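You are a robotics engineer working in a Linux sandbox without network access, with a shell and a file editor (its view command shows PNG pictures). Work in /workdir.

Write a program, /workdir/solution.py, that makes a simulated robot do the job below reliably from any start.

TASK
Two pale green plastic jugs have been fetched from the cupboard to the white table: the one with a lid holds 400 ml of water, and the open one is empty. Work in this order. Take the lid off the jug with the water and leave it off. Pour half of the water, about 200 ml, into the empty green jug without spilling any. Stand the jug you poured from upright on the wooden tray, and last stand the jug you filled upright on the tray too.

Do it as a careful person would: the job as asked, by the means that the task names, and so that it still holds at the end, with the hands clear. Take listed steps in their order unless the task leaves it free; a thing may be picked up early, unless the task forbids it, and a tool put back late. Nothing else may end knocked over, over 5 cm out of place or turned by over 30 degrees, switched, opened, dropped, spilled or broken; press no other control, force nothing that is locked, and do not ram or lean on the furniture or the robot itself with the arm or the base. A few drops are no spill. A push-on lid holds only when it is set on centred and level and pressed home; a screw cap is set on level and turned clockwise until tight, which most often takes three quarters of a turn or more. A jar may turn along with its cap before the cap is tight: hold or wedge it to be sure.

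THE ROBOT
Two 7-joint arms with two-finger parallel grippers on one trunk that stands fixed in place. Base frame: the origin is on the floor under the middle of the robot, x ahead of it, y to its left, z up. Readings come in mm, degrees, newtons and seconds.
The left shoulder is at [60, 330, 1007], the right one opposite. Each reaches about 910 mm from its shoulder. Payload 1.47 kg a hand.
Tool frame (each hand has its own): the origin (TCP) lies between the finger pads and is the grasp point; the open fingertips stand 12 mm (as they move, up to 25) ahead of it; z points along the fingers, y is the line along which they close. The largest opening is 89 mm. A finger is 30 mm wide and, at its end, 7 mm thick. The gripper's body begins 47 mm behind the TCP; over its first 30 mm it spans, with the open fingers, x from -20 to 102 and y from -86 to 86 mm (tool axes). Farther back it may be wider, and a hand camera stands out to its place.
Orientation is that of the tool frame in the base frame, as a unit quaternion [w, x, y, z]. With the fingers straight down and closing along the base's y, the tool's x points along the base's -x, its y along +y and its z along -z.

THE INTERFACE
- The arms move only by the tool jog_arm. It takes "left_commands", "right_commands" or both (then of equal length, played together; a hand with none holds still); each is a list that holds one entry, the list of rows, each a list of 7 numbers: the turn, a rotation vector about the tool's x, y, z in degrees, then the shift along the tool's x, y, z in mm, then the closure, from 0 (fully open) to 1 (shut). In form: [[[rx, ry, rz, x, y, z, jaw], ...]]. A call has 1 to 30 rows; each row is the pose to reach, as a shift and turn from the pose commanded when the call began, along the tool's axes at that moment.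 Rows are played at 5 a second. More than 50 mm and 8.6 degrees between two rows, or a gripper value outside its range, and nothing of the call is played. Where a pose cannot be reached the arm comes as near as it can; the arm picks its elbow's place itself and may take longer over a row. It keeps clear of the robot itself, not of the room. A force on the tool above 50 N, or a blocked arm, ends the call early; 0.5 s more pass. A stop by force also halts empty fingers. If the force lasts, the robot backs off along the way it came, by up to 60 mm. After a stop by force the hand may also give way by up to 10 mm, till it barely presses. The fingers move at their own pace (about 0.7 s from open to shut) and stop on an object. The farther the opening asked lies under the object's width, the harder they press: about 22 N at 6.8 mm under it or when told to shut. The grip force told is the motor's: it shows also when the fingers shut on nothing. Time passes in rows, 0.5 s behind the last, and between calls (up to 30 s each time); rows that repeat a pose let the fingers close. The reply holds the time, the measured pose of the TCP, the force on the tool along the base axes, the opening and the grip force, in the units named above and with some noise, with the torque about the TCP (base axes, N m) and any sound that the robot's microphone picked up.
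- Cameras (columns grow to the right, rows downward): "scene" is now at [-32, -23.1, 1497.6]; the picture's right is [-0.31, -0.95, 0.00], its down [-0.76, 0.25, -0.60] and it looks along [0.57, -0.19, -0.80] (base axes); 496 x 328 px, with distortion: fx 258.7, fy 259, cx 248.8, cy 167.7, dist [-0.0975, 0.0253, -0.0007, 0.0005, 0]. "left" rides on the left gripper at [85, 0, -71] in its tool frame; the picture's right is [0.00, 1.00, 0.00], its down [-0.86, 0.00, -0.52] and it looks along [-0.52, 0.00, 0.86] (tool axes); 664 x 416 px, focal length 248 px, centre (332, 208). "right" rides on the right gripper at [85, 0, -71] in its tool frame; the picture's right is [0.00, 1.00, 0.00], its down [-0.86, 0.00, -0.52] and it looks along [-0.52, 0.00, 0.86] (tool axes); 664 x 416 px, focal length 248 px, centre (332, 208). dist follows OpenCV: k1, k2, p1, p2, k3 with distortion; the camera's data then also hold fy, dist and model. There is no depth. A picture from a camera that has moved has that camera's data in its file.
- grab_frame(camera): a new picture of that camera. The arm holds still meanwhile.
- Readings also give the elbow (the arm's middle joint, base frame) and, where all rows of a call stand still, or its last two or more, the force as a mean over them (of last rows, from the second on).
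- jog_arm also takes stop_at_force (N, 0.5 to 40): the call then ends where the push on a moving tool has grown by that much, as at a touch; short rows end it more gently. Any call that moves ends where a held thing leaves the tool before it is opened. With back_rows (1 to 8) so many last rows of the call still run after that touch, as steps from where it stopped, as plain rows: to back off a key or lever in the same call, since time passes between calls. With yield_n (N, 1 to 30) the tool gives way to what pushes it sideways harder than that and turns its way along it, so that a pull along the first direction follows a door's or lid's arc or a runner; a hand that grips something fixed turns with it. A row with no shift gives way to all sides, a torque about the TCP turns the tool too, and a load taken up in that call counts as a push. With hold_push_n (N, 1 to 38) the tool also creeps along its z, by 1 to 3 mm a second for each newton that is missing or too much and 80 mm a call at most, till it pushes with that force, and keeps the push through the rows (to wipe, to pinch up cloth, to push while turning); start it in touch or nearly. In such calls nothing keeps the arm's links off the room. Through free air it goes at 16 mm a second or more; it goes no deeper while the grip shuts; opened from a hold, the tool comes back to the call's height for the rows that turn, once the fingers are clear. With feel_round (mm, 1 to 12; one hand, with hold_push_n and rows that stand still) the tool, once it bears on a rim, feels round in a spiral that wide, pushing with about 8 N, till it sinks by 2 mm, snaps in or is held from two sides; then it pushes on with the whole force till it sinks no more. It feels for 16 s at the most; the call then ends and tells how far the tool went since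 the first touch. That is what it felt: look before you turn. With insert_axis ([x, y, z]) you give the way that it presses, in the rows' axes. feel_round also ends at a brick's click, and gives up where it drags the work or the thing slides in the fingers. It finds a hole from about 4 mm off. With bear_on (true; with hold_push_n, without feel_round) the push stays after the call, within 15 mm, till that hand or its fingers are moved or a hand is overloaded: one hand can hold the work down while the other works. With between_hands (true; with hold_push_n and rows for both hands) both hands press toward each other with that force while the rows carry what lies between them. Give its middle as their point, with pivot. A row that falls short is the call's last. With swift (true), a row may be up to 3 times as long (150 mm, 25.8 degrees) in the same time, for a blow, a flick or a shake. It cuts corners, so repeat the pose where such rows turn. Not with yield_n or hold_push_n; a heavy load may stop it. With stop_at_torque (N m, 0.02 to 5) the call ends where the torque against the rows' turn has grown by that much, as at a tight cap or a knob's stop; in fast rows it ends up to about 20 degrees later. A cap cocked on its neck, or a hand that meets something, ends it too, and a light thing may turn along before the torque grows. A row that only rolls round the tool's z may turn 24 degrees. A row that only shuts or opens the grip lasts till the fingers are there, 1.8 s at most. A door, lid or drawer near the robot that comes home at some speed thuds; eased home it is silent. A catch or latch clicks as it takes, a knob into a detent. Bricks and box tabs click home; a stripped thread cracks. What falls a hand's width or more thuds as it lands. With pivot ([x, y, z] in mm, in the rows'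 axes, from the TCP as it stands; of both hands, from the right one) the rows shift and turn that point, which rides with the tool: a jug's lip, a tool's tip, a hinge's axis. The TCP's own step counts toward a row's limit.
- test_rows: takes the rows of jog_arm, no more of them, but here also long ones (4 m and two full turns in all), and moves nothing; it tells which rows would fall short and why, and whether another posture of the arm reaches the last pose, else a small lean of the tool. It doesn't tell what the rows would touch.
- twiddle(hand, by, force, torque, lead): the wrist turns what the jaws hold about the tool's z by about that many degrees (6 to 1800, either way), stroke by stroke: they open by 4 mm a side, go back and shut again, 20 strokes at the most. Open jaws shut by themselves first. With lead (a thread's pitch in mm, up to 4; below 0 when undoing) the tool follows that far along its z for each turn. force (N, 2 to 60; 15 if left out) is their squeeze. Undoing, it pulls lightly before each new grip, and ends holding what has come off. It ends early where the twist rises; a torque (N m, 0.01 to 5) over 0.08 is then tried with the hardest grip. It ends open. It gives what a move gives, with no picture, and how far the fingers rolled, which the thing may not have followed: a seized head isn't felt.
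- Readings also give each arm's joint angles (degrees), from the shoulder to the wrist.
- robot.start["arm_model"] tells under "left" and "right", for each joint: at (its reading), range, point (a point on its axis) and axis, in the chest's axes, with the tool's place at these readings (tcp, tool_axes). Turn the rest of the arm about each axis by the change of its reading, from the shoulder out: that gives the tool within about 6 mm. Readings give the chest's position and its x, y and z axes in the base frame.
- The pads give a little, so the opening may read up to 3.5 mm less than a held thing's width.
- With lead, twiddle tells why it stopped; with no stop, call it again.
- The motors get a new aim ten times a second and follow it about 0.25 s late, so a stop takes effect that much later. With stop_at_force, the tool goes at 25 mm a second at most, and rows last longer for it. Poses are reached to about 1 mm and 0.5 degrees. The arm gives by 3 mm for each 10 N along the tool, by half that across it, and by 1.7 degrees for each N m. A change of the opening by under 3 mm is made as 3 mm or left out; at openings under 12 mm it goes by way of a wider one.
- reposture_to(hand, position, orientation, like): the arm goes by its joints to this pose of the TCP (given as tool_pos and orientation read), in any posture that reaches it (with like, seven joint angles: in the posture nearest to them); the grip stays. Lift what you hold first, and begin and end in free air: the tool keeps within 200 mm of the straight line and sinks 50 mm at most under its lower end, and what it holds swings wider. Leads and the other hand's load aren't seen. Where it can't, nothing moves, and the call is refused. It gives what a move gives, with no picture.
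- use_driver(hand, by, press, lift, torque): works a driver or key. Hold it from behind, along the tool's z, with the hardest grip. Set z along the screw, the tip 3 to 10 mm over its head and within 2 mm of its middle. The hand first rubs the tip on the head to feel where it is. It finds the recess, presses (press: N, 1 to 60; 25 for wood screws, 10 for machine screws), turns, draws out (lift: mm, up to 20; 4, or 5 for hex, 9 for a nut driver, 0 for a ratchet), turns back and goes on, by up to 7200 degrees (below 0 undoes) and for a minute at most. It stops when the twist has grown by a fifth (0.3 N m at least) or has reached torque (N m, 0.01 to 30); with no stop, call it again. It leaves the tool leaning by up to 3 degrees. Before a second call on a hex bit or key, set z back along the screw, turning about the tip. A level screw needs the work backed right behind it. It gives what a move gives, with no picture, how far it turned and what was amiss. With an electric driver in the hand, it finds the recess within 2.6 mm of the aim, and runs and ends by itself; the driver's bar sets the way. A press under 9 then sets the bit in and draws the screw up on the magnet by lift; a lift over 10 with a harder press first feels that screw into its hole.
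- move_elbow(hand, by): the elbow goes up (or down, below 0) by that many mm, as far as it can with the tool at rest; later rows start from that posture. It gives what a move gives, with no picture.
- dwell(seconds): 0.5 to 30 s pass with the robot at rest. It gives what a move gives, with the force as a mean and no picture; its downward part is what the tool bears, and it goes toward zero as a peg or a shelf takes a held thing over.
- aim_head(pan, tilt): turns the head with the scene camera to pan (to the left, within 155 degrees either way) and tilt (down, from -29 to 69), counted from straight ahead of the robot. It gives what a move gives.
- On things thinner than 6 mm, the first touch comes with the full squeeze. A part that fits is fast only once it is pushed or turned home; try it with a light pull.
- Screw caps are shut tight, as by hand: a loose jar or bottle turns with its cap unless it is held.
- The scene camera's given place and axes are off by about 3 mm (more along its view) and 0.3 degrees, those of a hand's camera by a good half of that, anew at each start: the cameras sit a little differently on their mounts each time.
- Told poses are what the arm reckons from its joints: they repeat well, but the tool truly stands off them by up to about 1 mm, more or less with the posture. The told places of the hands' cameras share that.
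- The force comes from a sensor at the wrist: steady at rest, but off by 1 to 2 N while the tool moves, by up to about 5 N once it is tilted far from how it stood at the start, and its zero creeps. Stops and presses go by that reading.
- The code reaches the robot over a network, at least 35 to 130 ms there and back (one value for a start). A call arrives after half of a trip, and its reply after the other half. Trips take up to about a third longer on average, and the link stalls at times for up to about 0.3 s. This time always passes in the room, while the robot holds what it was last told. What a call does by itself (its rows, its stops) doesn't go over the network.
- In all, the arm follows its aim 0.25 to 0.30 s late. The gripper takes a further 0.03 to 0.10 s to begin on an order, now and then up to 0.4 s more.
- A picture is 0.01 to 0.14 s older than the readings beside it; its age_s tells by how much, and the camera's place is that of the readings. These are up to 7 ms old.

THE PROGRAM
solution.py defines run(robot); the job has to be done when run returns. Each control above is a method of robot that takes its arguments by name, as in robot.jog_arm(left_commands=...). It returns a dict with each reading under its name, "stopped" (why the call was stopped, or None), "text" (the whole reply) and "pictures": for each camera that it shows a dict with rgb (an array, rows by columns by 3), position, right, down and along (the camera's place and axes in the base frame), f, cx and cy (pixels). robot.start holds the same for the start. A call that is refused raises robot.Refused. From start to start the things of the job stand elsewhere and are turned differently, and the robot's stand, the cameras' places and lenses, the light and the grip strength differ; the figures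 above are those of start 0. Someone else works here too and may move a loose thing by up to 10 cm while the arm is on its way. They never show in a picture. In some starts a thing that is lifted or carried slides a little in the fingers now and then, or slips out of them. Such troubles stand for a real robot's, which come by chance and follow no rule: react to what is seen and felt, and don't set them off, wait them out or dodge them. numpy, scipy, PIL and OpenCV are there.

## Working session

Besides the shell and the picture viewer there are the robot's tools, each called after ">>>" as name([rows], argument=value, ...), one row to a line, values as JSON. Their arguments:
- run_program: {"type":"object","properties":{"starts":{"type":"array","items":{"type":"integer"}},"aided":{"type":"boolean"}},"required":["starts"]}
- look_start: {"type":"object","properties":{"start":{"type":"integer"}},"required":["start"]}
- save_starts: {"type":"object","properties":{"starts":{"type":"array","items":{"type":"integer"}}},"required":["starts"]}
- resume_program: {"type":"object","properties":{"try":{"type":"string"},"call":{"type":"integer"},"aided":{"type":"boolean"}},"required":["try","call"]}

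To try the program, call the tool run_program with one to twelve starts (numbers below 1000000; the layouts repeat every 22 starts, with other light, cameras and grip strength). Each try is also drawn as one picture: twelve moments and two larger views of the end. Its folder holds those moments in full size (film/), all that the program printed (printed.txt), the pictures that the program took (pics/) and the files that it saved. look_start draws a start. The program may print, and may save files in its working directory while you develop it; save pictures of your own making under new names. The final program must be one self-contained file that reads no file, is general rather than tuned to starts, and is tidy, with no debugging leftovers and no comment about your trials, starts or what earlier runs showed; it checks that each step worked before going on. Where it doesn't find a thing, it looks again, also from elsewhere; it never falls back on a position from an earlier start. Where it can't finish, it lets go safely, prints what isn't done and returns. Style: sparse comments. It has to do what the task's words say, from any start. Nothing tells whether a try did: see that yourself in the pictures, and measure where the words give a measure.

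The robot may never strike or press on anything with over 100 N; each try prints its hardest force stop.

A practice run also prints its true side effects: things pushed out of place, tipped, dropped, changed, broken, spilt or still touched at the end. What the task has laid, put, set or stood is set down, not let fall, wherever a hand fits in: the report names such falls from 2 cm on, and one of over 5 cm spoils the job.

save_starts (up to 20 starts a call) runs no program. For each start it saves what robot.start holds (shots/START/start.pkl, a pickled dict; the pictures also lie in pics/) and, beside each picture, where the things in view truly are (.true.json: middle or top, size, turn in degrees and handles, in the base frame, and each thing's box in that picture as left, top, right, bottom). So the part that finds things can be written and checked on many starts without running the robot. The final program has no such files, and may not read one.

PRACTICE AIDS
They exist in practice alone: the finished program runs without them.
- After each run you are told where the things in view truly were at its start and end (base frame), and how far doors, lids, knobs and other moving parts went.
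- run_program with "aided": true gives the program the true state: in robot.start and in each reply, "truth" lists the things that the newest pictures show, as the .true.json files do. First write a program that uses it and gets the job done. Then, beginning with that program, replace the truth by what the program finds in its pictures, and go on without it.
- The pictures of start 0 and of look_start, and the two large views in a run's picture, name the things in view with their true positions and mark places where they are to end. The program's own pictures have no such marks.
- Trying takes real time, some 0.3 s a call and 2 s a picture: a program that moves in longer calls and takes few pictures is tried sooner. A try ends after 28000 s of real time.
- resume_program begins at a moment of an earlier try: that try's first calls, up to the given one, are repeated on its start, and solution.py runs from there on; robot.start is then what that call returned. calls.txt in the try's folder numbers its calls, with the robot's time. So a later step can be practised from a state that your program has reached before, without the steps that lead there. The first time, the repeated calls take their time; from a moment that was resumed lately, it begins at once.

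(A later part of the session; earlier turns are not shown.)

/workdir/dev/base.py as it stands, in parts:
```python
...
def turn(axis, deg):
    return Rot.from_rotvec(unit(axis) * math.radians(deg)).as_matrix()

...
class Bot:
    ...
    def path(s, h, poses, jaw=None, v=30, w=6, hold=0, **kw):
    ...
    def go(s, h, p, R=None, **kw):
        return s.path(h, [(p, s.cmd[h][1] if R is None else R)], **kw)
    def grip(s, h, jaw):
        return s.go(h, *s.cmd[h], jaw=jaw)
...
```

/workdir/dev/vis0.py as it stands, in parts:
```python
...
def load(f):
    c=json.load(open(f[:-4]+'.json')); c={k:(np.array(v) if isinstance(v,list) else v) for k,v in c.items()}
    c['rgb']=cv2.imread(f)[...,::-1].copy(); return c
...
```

View /workdir/pics/z.png

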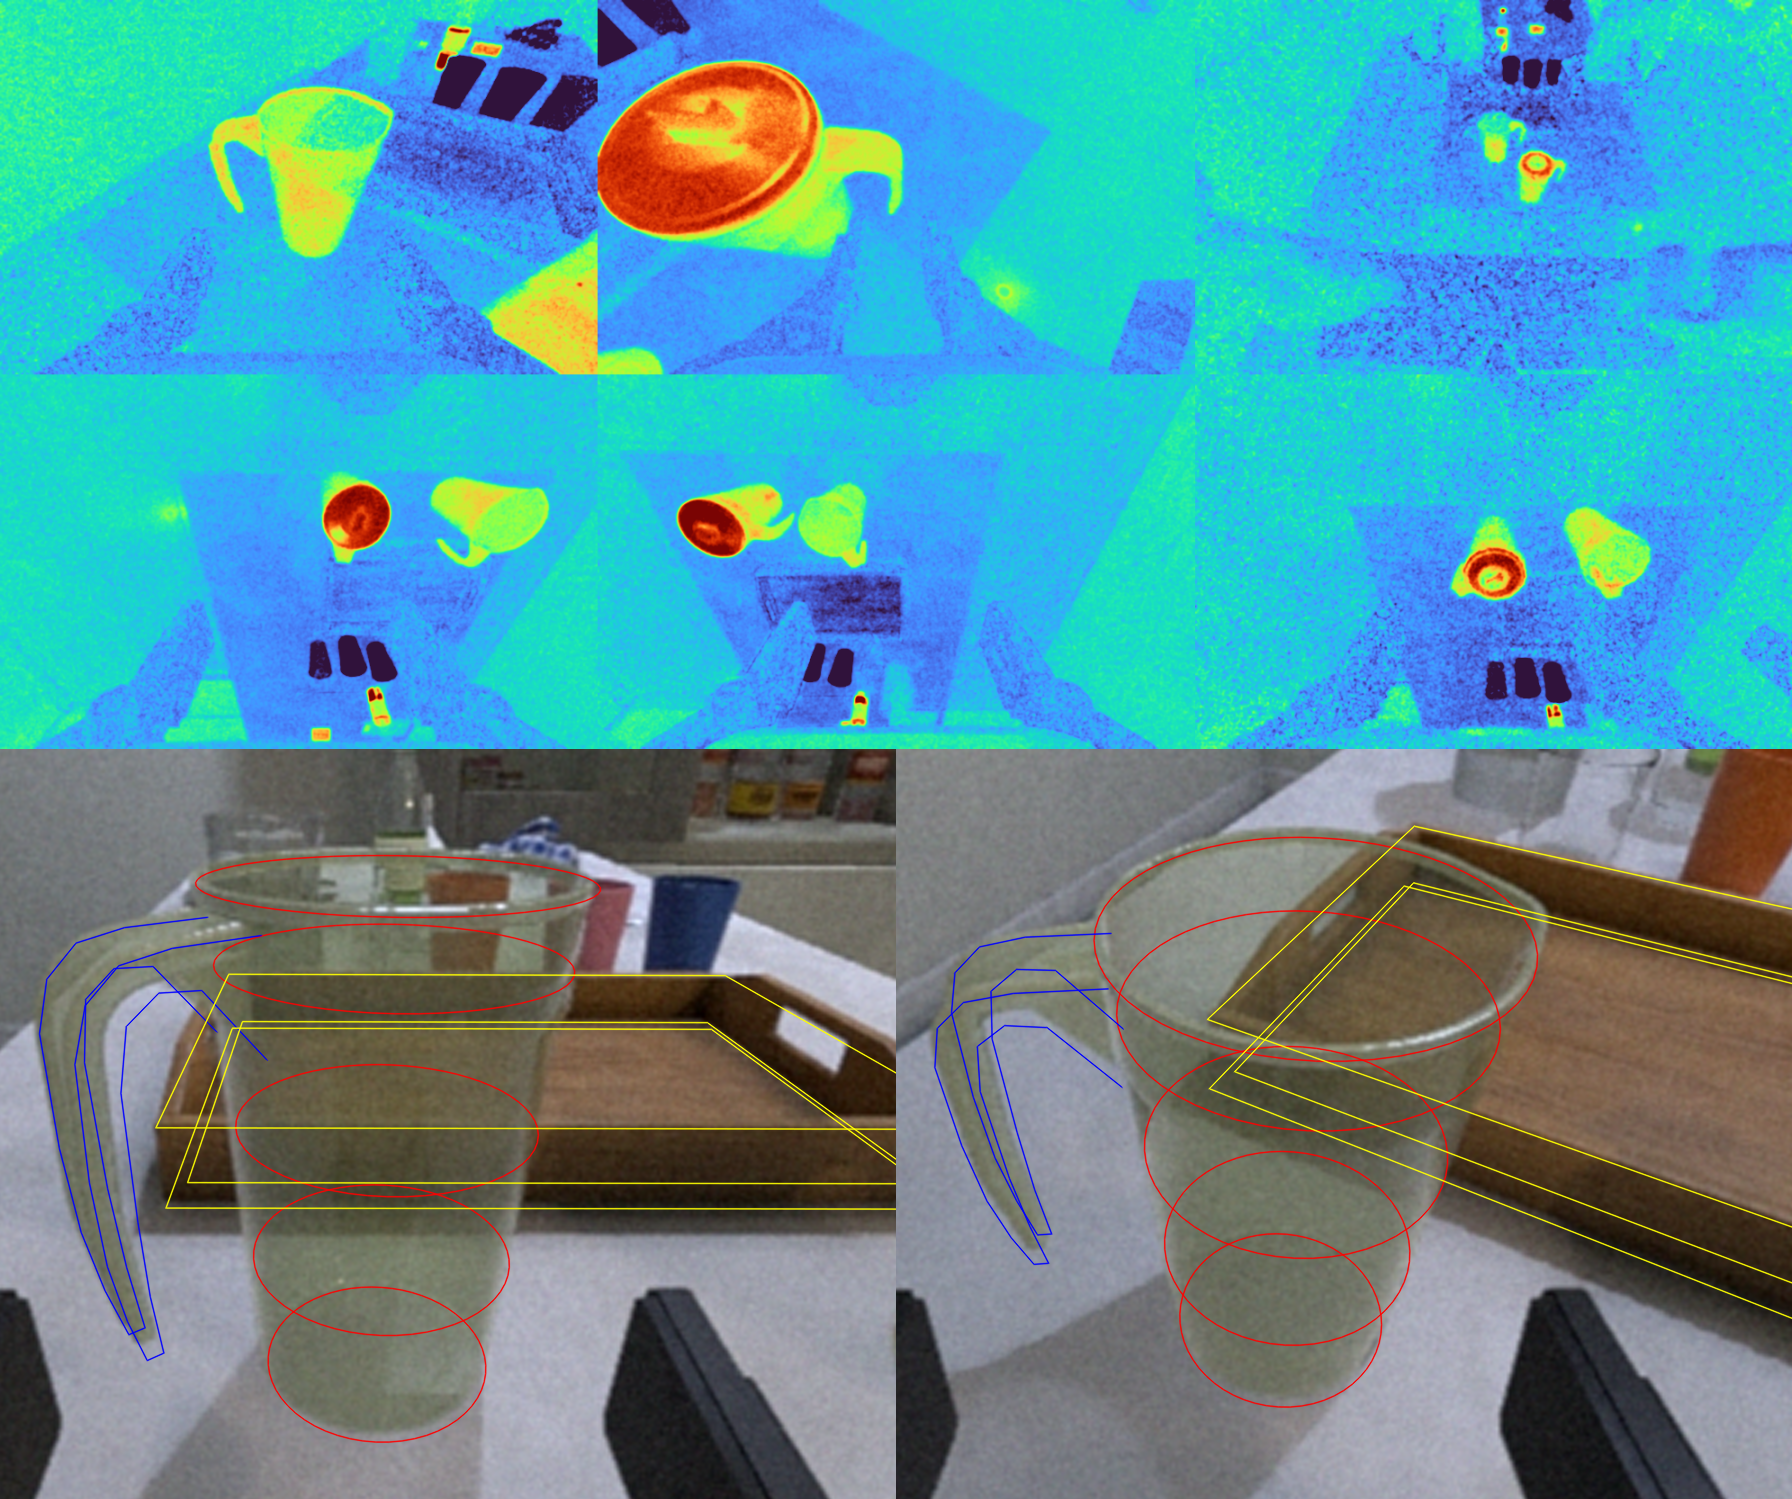

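```bash
mkdir -p /workdir/src; cd /workdir; cat > src/a_head.py <<'EOF'
"""Take the lid off the full jug, pour half into the empty one and stand both on the tray.

Units are mm, degrees and newtons. A jug's frame has its origin under the middle of the base,
x toward the handle and z up; the lid shares that frame. A thing's state is
(x, y, z, yaw, tilt about the lip, how far the hand stands back from its grip).
"""
import cv2
import numpy as np
from scipy.spatial.transform import Rotation

TABLE = 710.0
UP = np.array([0.0, 0.0, 1.0])
LIP = np.array([-57.0, 0.0, 173.0])
LID_FOOT = 147.0
TRAY_HALF = np.array([140.0, 200.0])
TRAY_FLOOR, TRAY_SIDE, TRAY_END = 9.0, 45.0, 62.0
HANDLE_THICK, TAB_THICK = 9.0, 10.5
JUG_GRAMS = 75.0
STATED_ML = 400.0
ML_PER_NEWTON = 101.9
CAMERA = np.array([85.0, 0.0, -71.0])
CAMERA_AXES = np.array([[0.0, -0.8566, -0.516], [1.0, 0.0, 0.0], [0.0, -0.516, 0.8566]])


class Failure(Exception):
    """A step did not work."""


class Lost(Failure):
    """The thing is no longer in the fingers."""


# ---------------------------------------------------------------- geometry

def norm(v):
    return np.linalg.norm(v, axis=-1)


def wrap(angle):
    return (angle + 180.0) % 360.0 - 180.0


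def heading(angle):
    a = np.radians(angle)
    return np.stack([np.cos(a), np.sin(a), 0 * a], -1)


def spin(axis, angle):
    a = np.radians(angle)
    i, j = (axis + 1) % 3, (axis + 2) % 3
    R = np.zeros(np.shape(a) + (3, 3))
    R[..., axis, axis] = 1
    R[..., i, i] = R[..., j, j] = np.cos(a)
    R[..., j, i], R[..., i, j] = np.sin(a), -np.sin(a)
    return R


def frame(z, x):
    z = z / norm(z)[..., None]
    y = np.cross(z, x)
    y /= norm(y)[..., None]
    return np.stack([np.cross(y, z), y, z], -1)


def turn_between(R0, R1):
    return np.degrees(Rotation.from_matrix(R0.T @ R1).as_rotvec())


def ring(radius, z, n=32):
    return heading(np.arange(n) * 360.0 / n) * radius + z * UP


def box(x, y, z0, z1):
    return np.array([[i * x, j * y, z] for i in (-1, 1) for j in (-1, 1) for z in (z0, z1)], float)


def balls(centres, radius):
    return np.column_stack([centres, np.full(len(centres), float(radius))])


def state(x, y, yaw, z=TABLE):
    return np.array([x, y, z, yaw, 0.0, 0.0])


def moved(s, up=0.0, back=0.0, yaw=0.0):
    step = np.zeros(np.broadcast(up, back, yaw).shape + (6,))
    step[..., 2], step[..., 3], step[..., 5] = up, yaw, back
    return s + step


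def pose_of(s):
    upright = spin(2, s[..., 3])
    R = upright @ spin(1, -s[..., 4])
    return s[..., :3] + (upright - R) @ LIP, R


def between(keys, counts):
    """States along straight lines through the keys, so many to each line."""
    keys = np.broadcast_arrays(*keys)
    return np.stack([a + (b - a) * (i + 1) / n for a, b, n in zip(keys, keys[1:], counts)
                     for i in range(n)], -2)


def handle_parts():
    # Cross-sections: outer (radius, height), inner (radius, height), half width.
    cuts = [(50, 166, 50, 137, 12.7), (66, 166, 66, 155, 12.7), (80, 165, 77, 156, 12.6),
            (91, 158, 84, 151, 12.4), (96, 144, 87, 141, 12), (96.5, 115, 87.5, 115, 10.5),
            (95.5, 90, 87.5, 90, 9.2), (92.5, 70, 86, 70, 8), (88.5, 54, 84.5, 54, 6.5)]
    quads = [[(r, side * w, z) for r, z in ((r0, z0), (r1, z1)) for side in (-1, 1)]
             for r0, z0, r1, z1, w in cuts]
    return [np.array(a + b, float) for a, b in zip(quads, quads[1:])]


BODY_PARTS = [np.vstack([ring(40.5, 0), ring(42.5, 4), ring(51.5, 168)]),
              np.vstack([ring(53, 169), ring(53, 172.5), [[-58, 0, 172], [-47, 0, 140]]])]
HANDLE_PARTS = handle_parts()
LID_PARTS = [np.vstack([ring(52.5, 173), ring(52.5, 177), ring(49, 180), ring(20, 184)]),
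             box(16, 5.5, 183, 198)]
TRAY_PARTS = [np.vstack([box(*TRAY_HALF, 0, TRAY_SIDE), box(75, TRAY_HALF[1], 0, TRAY_END)])]
HANDLE_BALLS = np.vstack([balls([[88, 0, 60], [91, 0, 95], [91, 0, 125]], 9),
                          balls([[84, 0, 153]], 15)])
JUG_BALLS = np.vstack([balls(ring(36, 7, 8), 7), balls(ring(47, 167, 8), 7), HANDLE_BALLS,
                       balls([[0, 0, 47], [0, 0, 85]], 46), balls([[0, 0, 122]], 50)])
LID_BALLS = balls(ring(36, LID_FOOT + 17, 8), 17)


class Thing:
    def __init__(self, name, s, parts, bulk, foot=0.0, top=173.0):
        self.name, self.s, self.parts, self.bulk = name, s, parts, bulk
        self.foot, self.top = foot, top
        self.lid_turn = 0.0

    def posts(self):
        """Upright cylinders (x, y, radius, top) that enclose the thing."""
        x, y, z, yaw = self.s[:4]
        posts = [(x, y, 55.0, z + self.top)]
        if not self.foot:
            posts.append((*(self.s[:3] + 78 * heading(yaw))[:2], 22.0, z + 166))
        return posts


class Grip:
    """The tool's pose in a thing's frame."""

    def __init__(self, p, R, width):
        self.p, self.R, self.width = np.asarray(p, float), R, width

    @classmethod
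    def on_handle(cls, side, dip=22.0):
        # From the side, one finger through the hook: the pads' faces bear the jug's moment.
        z = np.array([0.0, side * np.cos(np.radians(dip)), -np.sin(np.radians(dip))])
        return cls(np.array([92.0, 0.0, 112.0]) - 12 * z, frame(z, UP), HANDLE_THICK)

    @classmethod
    def on_tab(cls, yaw):
        return cls([0.0, 0.0, 212.0], frame(-UP, heading(yaw)), TAB_THICK)

    def tool(self, s):
        p, Q = pose_of(s)
        R = Q @ self.R
        return p + Q @ self.p - s[..., 5:6] * R[..., 2], R

    def in_tool(self, spheres):
        return np.column_stack([(spheres[:, :3] - self.p) @ self.R, spheres[:, 3]])
EOF
cat > src/b_vision.py <<'EOF'


# ---------------------------------------------------------------- vision

class View:
    """A picture with its camera, and maps of how green and how wooden each pixel is."""

    def __init__(self, picture, blockers=None):
        self.cam = picture
        self.eye = np.asarray(picture["position"], float)
        self.axes = np.column_stack([picture[k] for k in ("right", "down", "along")])
        self.blockers = blockers
        rgb = cv2.GaussianBlur(picture["rgb"].astype(np.float32), (0, 0), 0.8)
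        grey = rgb.mean(2)
        rgb /= np.maximum(np.median(rgb[grey >= np.percentile(grey, 88)], 0), 1)
        red, green, blue = rgb.transpose(2, 0, 1)
        self.grey = rgb.mean(2)
        self.green = (green - 0.52 * red - 0.48 * blue) / (0.5 * self.grey + 0.5)
        self.plastic = np.clip(self.green / 0.11, 0, 1)
        warmth = (red - blue) / (self.grey + 0.15)
        self.wood = np.clip(warmth / 0.25 - 0.7, 0, 1) * np.clip(self.green / 0.04 + 2.5, 0, 1)

    def project(self, points):
        local = (points - self.eye) @ self.axes
        depth = np.maximum(local[..., 2], 8.0)
        x, y = local[..., 0] / depth, local[..., 1] / depth
        if self.cam.get("dist") is not None:
            k1, k2, p1, p2, k3 = self.cam["dist"]
            r = np.minimum(x * x + y * y, 2.5)
            k = 1 + r * (k1 + r * (k2 + r * k3))
            x, y = (x * k + 2 * p1 * x * y + p2 * (r + 2 * x * x),
                    y * k + 2 * p2 * x * y + p1 * (r + 2 * y * y))
        return np.stack([self.cam["cx"] - 0.5 + self.cam["f"] * x,
                         self.cam["cy"] - 0.5 + self.cam.get("fy", self.cam["f"]) * y], -1)

    def sample(self, image, points):
        """The image's values at the points, and which of them are in sight."""
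        u, v = np.moveaxis(np.rint(self.project(points)).astype(int), -1, 0)
        h, w = image.shape
        u0, v0 = np.clip(u, 0, w - 1), np.clip(v, 0, h - 1)
        return image[v0, u0], (u == u0) & (v == v0)

    def open_to(self, points):
        if self.blockers is None:
            return np.ones(points.shape[:-1], bool)
        return sight_gap(self.eye, points, self.blockers) > 0


def sight_gap(eye, points, spheres):
    """How far the lines from the eye to the points pass by the spheres."""
    line = (points - eye)[..., None, :]
    to = spheres[:, :3] - eye[..., None, :]
    t = np.clip((line * to).sum(-1) / (line * line).sum(-1), 0, 1)
    return (norm(to - t[..., None] * line) - spheres[:, 3]).min(-1)


class Outline:
    """Scores poses of a solid, given as convex parts, by the contrast along its outline."""

    def __init__(self, view, image, parts, p, R, reach=35.0, others=()):
        self.view, self.points = view, np.vstack(parts)
        self.cuts = np.cumsum([len(part) for part in parts])[:-1]
        world = self.points @ R.T + p
        density = view.cam["f"] / max((world.mean(0) - view.eye) @ view.axes[:, 2], 90.0)
        uv = view.project(world)
        size = np.array(image.shape[::-1])
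        self.lo = np.clip(uv.min(0) - reach * density, 0, size - 8).astype(int)
        hi = np.clip(uv.max(0) + reach * density, self.lo + 8, size).astype(int)
        self.zoom = min(float(np.clip(1.3 / density, 1, 3)), 450.0 / (hi - self.lo).max())
        self.image = cv2.resize(image[self.lo[1]:hi[1], self.lo[0]:hi[0]], None,
                                fx=self.zoom, fy=self.zoom, interpolation=cv2.INTER_LINEAR)
        self.mm, self.pixel = density * self.zoom, self.zoom
        self.weight = min(density, 1.5) / self.mm ** 2
        self.counts = np.ones(self.image.shape, np.float32)
        for points in others:
            self.fill(self.counts, self.place(points), 0)
        self.maps = {}

    def place(self, points):
        return (self.view.project(points) - self.lo + 0.5) * self.zoom - 0.5

    @staticmethod
    def fill(canvas, uv, value):
        hull = cv2.convexHull(np.clip(uv * 16, -2e5, 2e5).astype(np.int32))
        cv2.fillConvexPoly(canvas, hull, value, cv2.LINE_8, 4)

    def mask(self, p, R, parts=slice(None)):
        mask = np.zeros(self.image.shape, np.uint8)
        for uv in np.split(self.place(self.points @ R.T + p), self.cuts)[parts]:
            self.fill(mask, uv, 1)
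        return mask

    def score(self, p, R, blur):
        if blur not in self.maps:
            sigma = max(blur * self.mm, 2.2 * self.pixel)
            edges = self.image - cv2.GaussianBlur(self.image, (0, 0), sigma)
            self.maps[blur] = edges * self.counts * self.weight * self.mm / sigma
        mask = self.mask(p, R)
        return cv2.mean(self.maps[blur], mask)[0] * cv2.countNonZero(mask)

    def support(self, p, R, parts=slice(None)):
        """Lengths (mm) of the parts' outline that shows an edge, and that lies in the picture."""
        whole, own = self.mask(p, R), self.mask(p, R, parts)
        sigma = max(2.0 * self.mm, 1.3 * self.pixel)
        gradients = []
        for image in (whole.astype(np.float32), self.image):
            soft = cv2.GaussianBlur(image, (0, 0), sigma)
            gradients.append(np.dstack([cv2.Sobel(soft, -1, 1, 0), cv2.Sobel(soft, -1, 0, 1)]))
        model, seen = gradients
        edge = (whole > cv2.erode(whole, None)) & (own > 0) & (self.counts > 0)
        step = (model * seen).sum(-1)[edge] / np.maximum((model ** 2).sum(-1)[edge], 1e-6)
        return np.array([(step > 0.17).sum(), edge.sum()]) / self.mm


def climb(score, x, steps, rounds):
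    """Pattern search; the steps are halved in each round."""
    x, best = np.array(x, float), score(x)
    for shrink in 0.5 ** np.arange(rounds):
        for _ in range(12):
            before = best
            for step in np.diag(steps)[np.nonzero(steps)] * shrink:
                for sign in (1, -1):
                    value = score(x + sign * step)
                    if value > best:
                        x, best = x + sign * step, value
                        break
            if best <= before:
                break
    return x, best


def peaks(grid, value, apart, most):
    found, value = [], value.copy()
    while len(found) < most and value.max() > 0.2:
        found.append(grid[value.argmax()])
        value[norm(grid - found[-1]) < apart] = 0
    return found


def plane_grid(centre, half, step, z):
    x, y = (np.arange(c - h, c + h + 1, step) for c, h in zip(centre, half))
    return np.stack(np.broadcast_arrays(x[:, None], y[None], float(z)), -1)


def coverage(views, name, grid, inside):
    total, count = 0.0, 0.25 * len(inside)
    for view in views:
        value, seen = view.sample(getattr(view, name), grid[:, None] + inside)
        total, count = total + (value * seen).sum(1), count + seen.sum(1)
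    return total / count


def fit_standing(views, name, parts, s, yaws, others=()):
    """Refines the place and yaw of a thing that stands level; gives its state and outlines."""
    outlines = [Outline(v, getattr(v, name), parts, *pose_of(s), 85.0 if len(yaws) > 1 else 45.0,
                        others) for v in views]

    def score(x, blur=7.0):
        p, R = np.array([x[0], x[1], s[2]]), spin(2, x[2])
        return sum(o.score(p, R, blur) for o in outlines)

    x = s[[0, 1, 3]]
    for steps in ([8, 8, 0], [4, 4, 4]):
        x[2] = max(yaws, key=lambda yaw: score([x[0], x[1], yaw]))
        x = climb(score, x, steps, 2)[0]
    x, value = climb(lambda x: score(x, 2.5), x, [2, 2, 2], 3)
    return state(x[0], x[1], wrap(x[2]), s[2]), value, outlines


def find_jugs(views, parts, centre, half, z=TABLE, others=(), most=2):
    """Upright jugs in an area, the best first, as (state, whether its handle is plainly seen)."""
    grid = plane_grid(centre, half, 10, z).reshape(-1, 3)
    for other in others:
        grid = grid[norm(grid[:, :2] - other.s[:2]) > 95]
    inside = np.vstack([ring(r, h, 8) for r, h in ((33, 8), (38, 60), (41, 115), (44, 168))])
    hidden = [part @ R.T + p for other in others for p, R in [pose_of(other.s)]
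              for part in other.parts]
    found = []
    for x, y, _ in peaks(grid, coverage(views, "plastic", grid, inside), 70, most):
        s, value, outlines = fit_standing(views, "plastic", parts, state(x, y, 0, z),
                                          np.arange(0, 360, 10), hidden)
        body, handle = (np.array([o.support(*pose_of(s), part) for o in outlines])
                        for part in (slice(len(HANDLE_PARTS), None), slice(len(HANDLE_PARTS))))
        share = body[:, 0] / (body[:, 1] + 25)
        if share.max() > 0.6:
            sure = (handle[:, 0] / (handle[:, 1] + 30)).max() > 0.45
            found.append((value, s, sure))
    return [item[1:] for item in sorted(found, key=lambda item: -item[0])]


def lid_colour(views, s):
    """How green the jug's mouth looks; a lid is about twice as green as the jug."""
    points = np.vstack([ring(r, 178, 24) for r in (28, 35, 42)]) + s[:3]
    values = [value[seen & view.open_to(points)] for view in views
              for value, seen in [view.sample(view.green, points)]]
    return max((np.median(v) for v in values if len(v) > 12), default=0.0)


def find_tab(view, s):
    """The tab's turn against the handle, by the edges of its top face."""
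    soft = cv2.GaussianBlur(view.grey, (0, 0), 0.7)
    along = np.linspace(-13, 13, 14)
    turns = np.arange(-90.0, 90.0, 2.0)
    shifts = np.arange(-3.0, 3.1, 0.5)
    Q = spin(2, s[3] + turns)[:, None, None]

    def line(y):
        local = np.stack(np.broadcast_arrays(along[None], y + shifts[:, None], 198.0), -1)
        return view.sample(soft, (Q @ local[..., None])[..., 0] + s[:3])[0]

    score = sum(np.abs((line(side * 4.0) - line(side * 7.0)).mean(-1)) for side in (-1, 1))
    return turns[score.max(1).argmax()]


def find_tray(views, near=None):
    """The tray's state (its x lies across it), or None."""
    inside = plane_grid((0, 0), (120, 180), 40, 25).reshape(-1, 3)
    centre, half = ((700, 0), (300, 500)) if near is None else (near[:2], (130, 130))
    grid = plane_grid(centre, half, 20, TABLE).reshape(-1, 3)
    yaw = 0.0 if near is None else near[3]
    starts = peaks(grid, coverage(views, "wood", grid, inside @ spin(2, yaw).T), 100, 1)
    yaws = yaw + (np.arange(-90, 90, 10) if near is None else np.arange(-20, 21, 5))
    best, found = 0.0, None
    for x, y, _ in starts + ([] if near is None else [near[:3]]):
        s, value, outlines = fit_standing(views, "wood", TRAY_PARTS, state(x, y, yaw), yaws)
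        edge, length = np.array([o.support(*pose_of(s)) for o in outlines]).T
        if value > best and edge.sum() > 450 and (edge / (length + 100)).max() > 0.42:
            best, found = value, s
    return found


def find_table(views):
    """The outline of the table top, as a convex polygon."""
    grid = plane_grid((650, -50), (400, 700), 10, TABLE)
    white = np.zeros(grid.shape[:2], np.uint8)
    for view in views:
        grey, seen = view.sample(view.grey, grid)
        white |= seen & view.open_to(grid) & (grey > 0.74) & (view.sample(view.green, grid)[0] < 0.02)
    white = cv2.morphologyEx(white, cv2.MORPH_OPEN, np.ones((7, 7), np.uint8))
    count, labels = cv2.connectedComponents(white)
    if count < 2:
        return None
    top = labels == 1 + np.bincount(labels.ravel())[1:].argmax()
    return cv2.convexHull(grid[top][:, :2].astype(np.float32))


def fit_held(views, p, R, grip, parts, others=()):
    """Refines how a jug sits in the fingers of the tool at p, R; gives the grip and its support."""
    def shifted(x):
        Q = spin(0, x[2]) @ spin(1, x[3]) @ spin(2, x[4])
        return Grip(grip.p + [x[5], x[0], x[1]], Q @ grip.R, grip.width)

    def pose(x):
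        g = shifted(x)
        Q = R @ g.R.T
        return p - Q @ g.p, Q

    outlines = [Outline(v, v.plastic, parts, *pose(np.zeros(6)), 50.0, others) for v in views]

    def score(x, blur=7.0):
        stiff = 0.4 * (x[3] ** 2 + x[4] ** 2 + x[5] ** 2)
        return sum(o.score(*pose(x), blur) for o in outlines) - stiff

    x = max((np.array([y, z, roll, 0, 0, 0.0]) for y in (-8, 0, 8) for z in (-8, 0, 8, 16, 24)
             for roll in (-16, -8, 0, 8, 16)), key=score)
    x = climb(score, x, [4, 4, 4, 1, 1, 0], 2)[0]
    x = climb(lambda x: score(x, 2.5), x, [2, 2, 2, 1, 1, 1], 3)[0]
    edge, length = np.array([o.support(*pose(x)) for o in outlines]).T
    return shifted(x), (edge / (length + 25)).max()
EOF
cat > dev/tv.py <<'EOF'
import pickle,json,time,sys
exec(open('src/a_head.py').read()+open('src/b_vision.py').read())
np.set_printoptions(precision=1,suppress=True,linewidth=170)
ims=[]
for i in range(26):
    s=pickle.load(open(f'shots/{i}/start.pkl','rb'))
    T=json.load(open(f'shots/{i}/pics/000_scene.true.json'))['things']
    J=[np.r_[(np.array(t['centre'])-19.5*heading(t['yaw']-90))[:2],t['yaw']-90] for t in T if t['name']=='jug']
    tr=[t for t in T if t['name']=='tray'][0]
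    out=[]
    for cams in (['scene'],['scene','left','right']):
        t0=time.time(); V=[View(s['pictures'][c]) for c in cams]
        F=find_jugs(V,HANDLE_PARTS+BODY_PARTS,(560,-50),(300,550),most=3)
        o=[]
        for f,sure in F:
            j=min(J,key=lambda j:norm(j[:2]-f[:2])); o.append(f"{f[0]-j[0]:.0f},{f[1]-j[1]:.0f},{wrap(f[3]-j[2]):.0f}{'' if sure else '?'} g{lid_colour(V,f):.2f}")
        t=find_tray(V); o.append('T None' if t is None else f"T {t[0]-tr['top'][0]:.0f},{t[1]-tr['top'][1]:.0f},{wrap(t[3]-tr['yaw']-90):.0f}")
        out.append(' | '.join(o).ljust(56)+f' {time.time()-t0:.1f}s')
    print(i,*out,sep='   ')
EOF
python3 dev/tv.py
```

```text
0   -3,6,-2 g0.15 | -8,5,0 g0.04 | T None                    0.4s   1,-3,-2 g0.20 | 1,-1,0 g0.05 | T 0,-1,0                  1.5s
1   4,7,1 g0.15 | 3,7,2 g0.05 | T -2,0,-2                    0.5s   3,0,2 g0.19 | 1,2,0 g0.06 | T 3,22,0                     1.8s
2   7,2,-3 g0.16 | 4,3,-2 g0.05 | T -2,5,4                   0.4s   5,-1,-3 g0.20 | 5,-0,-2 g0.06 | T 4,-4,0                 1.4s
3   -2,-1,2 g0.15 | -5,-3,0 g0.06 | T -7,8,-0                0.4s   2,-1,-1 g0.19 | 2,0,-0 g0.07 | T -2,2,0                  1.6s
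4   15,-2,167? g0.16 | 9,-0,-1 g0.06 | T 8,4,0               0.4s   -2,3,-1 g0.07 | -0,3,-2 g0.19 | T 1,-2,0                 1.4s
5   6,-7,2 g0.15 | 5,-9,2 g0.07 | T 2,-1,0                   0.5s   5,2,0 g0.19 | 2,2,-1 g0.07 | T 4,-0,0                    1.6s
6   3,-3,-2 g0.14 | 3,-2,1 g0.04 | T 1,1,2                   0.6s   0,-3,0 g0.19 | 1,-2,0 g0.05 | T 4,-2,0                   1.7s
7   4,3,-4 g0.16 | -3,3,0 g0.04 | T -2,14,-1                 0.4s   5,-1,-1 g0.18 | 4,-1,0 g0.06 | T 2,24,0                  1.5s
8   1,-2,1 g0.17 | 0,-2,0 g0.06 | T 1,5,-0                   0.4s   2,-1,2 g0.19 | 1,2,0 g0.08 | T 4,0,0                     1.4s
9   9,-2,-3 g0.17 | 5,1,0 g0.04 | T 1,0,1                    0.4s   2,-2,-3 g0.20 | -0,0,0 g0.06 | T -2,-1,0                 1.3s
10   1,-4,-3 g0.17 | -5,-1,-2 g0.03 | T -6,1,-1               0.3s   2,1,-2 g0.20 | 0,3,0 g0.07 | T -2,4,0                    1.1s
11   2,3,-3 g0.16 | -1,1,-0 g0.04 | T -3,-7,-2                0.3s   2,-1,-2 g0.20 | -1,-1,0 g0.06 | T 2,1,0                  1.3s
12   3,0,2 g0.16 | -1,1,0 g0.04 | T -1,8,0                    0.3s   5,0,1 g0.19 | -4,-1,-0 g0.07 | T -2,-4,0                 1.2s
13   4,-5,-2 g0.15 | -3,-1,-1 g0.04 | T -4,-8,0               0.3s   3,-3,-3 g0.20 | 0,-0,-0 g0.07 | T 0,-2,0                 1.3s
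14   -1,-2,0 g0.15 | -1,-2,0 g0.06 | T -2,-6,-0               0.4s   2,-2,0 g0.19 | -0,-1,1 g0.08 | T -2,25,-1                1.3s
15   10,-4,-4 g0.17 | 6,-0,-3 g0.04 | T 6,-4,0                0.4s   4,-4,-4 g0.20 | 2,0,-0 g0.05 | T 0,2,1                   1.2s
16   9,0,4 g0.15 | 10,-1,7 g0.15 | 8,4,1 g0.05 | T 8,56,-0    0.4s   6,-3,4 g0.19 | 4,-0,-2 g0.04 | T None                    1.3s
17   4,1,3 g0.17 | 1,0,1 g0.06 | T -0,-2,0                    0.4s   3,1,0 g0.21 | 1,2,-0 g0.08 | T 2,6,0                     1.3s
18   5,1,-3 g0.17 | 1,2,-1 g0.03 | T -6,6,4                   0.3s   4,-1,-2 g0.20 | 2,-1,-1 g0.07 | T 2,2,0                  1.7s
19   4,-10,-4 g0.16 | -2,-6,0 g0.04 | T -4,-8,1               0.5s   6,1,-2 g0.20 | 3,0,0 g0.07 | T 4,-0,0                    1.6s
20   8,0,0 g0.15 | 4,6,-2 g0.05 | T None                      0.4s   3,-1,-2 g0.20 | 1,1,-1 g0.07 | T -2,7,2                  1.5s
21   -0,-3,-2 g0.16 | -3,-1,-1 g0.04 | T -2,3,0               0.5s   0,-2,-1 g0.19 | 1,-1,-0 g0.07 | T 0,-4,0                 1.5s
22   14,8,-4 g0.15 | 9,10,-1 g0.03 | T None                   0.4s   2,-2,-2 g0.20 | 1,0,1 g0.04 | T 2,1,0                    1.4s
23   7,1,1 g0.15 | 3,2,2 g0.05 | T 2,-4,-1                    0.4s   -1,5,3 g0.18 | -2,3,1 g0.07 | T -1,-2,0                  1.5s
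24   12,-6,-2 g0.17 | 11,-5,-3 g0.05 | T 7,-7,2               0.4s   7,-4,-5 g0.19 | 3,1,-2 g0.06 | T 4,1,0                   1.5s
25   18,-2,2 g0.15 | 16,3,1 g0.06 | T 20,8,-1                 0.3s   0,0,-0 g0.20 | 0,1,0 g0.07 | T -2,5,0                    1.3s
```

```bash
cd /workdir; cat > dev/e7.py <<'EOF'
def run(robot):
    b = Bot(robot); L, H = 'left', 'right'
    np.set_printoptions(precision=2, suppress=True, linewidth=200)
    b.go(H, [450, -300, 1050]); p0, R0 = b.cmd[H]
    piv = p0 + [0, 0, -160]
    for rate in (0.05, 0.1, 0.2, 0.33, 0.5):
        f = []
        for k in list(range(1, 7)) + list(range(5, -1, -1)):
            Q = turn([1, 0, 0], k)
            b.path(H, [(piv + Q @ (p0 - piv), Q @ R0)], w=rate + 1e-3, hold=3); f.append(b.last[H + '_mean force'])
        f = np.array(f); print(rate, b.last['clock'], f[:, 2], np.diff(f, axis=0).std(0))
EOF
cat dev/base.py dev/kin0.py dev/e7.py > solution.py
```

```text
(no output)
```

>>> run_program(starts=[3], aided=true)

```text
start 3: the program ran to its end; ended at 177 s after 61 calls; force stops 0; side effects: none; picture: runs/012_start3/film.png
truly, at the start (base frame, mm): jug middle [475.0, -247.0, 797.0], turned -143.0 degrees; jug middle [544.0, 23.0, 797.0], turned 78.0 degrees; tray top [820.0, -104.0, 719.0], turned -90.0 degrees; jug lid middle [487.0, -262.0, 882.0], turned -143.0 degrees
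truly, at the end (base frame, mm): jug middle [475.0, -247.0, 797.0], turned -143.0 degrees; jug middle [544.0, 23.0, 797.0], turned 78.0 degrees; tray top [820.0, -104.0, 719.0], turned -90.0 degrees; jug lid middle [487.0, -262.0, 882.0], turned -143.0 degrees
0.05 65.4 [ 0.4  -0.16 -0.11  0.19  0.18 -0.07  0.14 -0.02 -0.17 -0.1   0.14 -0.01] [0.15 0.33 0.24]
0.1 104.7 [-0.1   0.26  0.1  -0.15  0.11  0.08 -0.13  0.1   0.12  0.08  0.05  0.19] [0.26 0.19 0.19]
0.2 131.9 [ 0.14  0.16  0.01  0.05 -0.04  0.16  0.02  0.2  -0.16  0.02  0.02 -0.12] [0.17 0.2  0.17]
0.33 156.7 [ 0.22 -0.17  0.09 -0.19  0.28  0.03  0.17 -0.15 -0.17  0.07 -0.05  0.02] [0.16 0.16 0.27]
0.5 176.9 [ 0.06  0.13 -0.05  0.16  0.24  0.02  0.34  0.04  0.17  0.09  0.23  0.2 ] [0.18 0.16 0.18]
```

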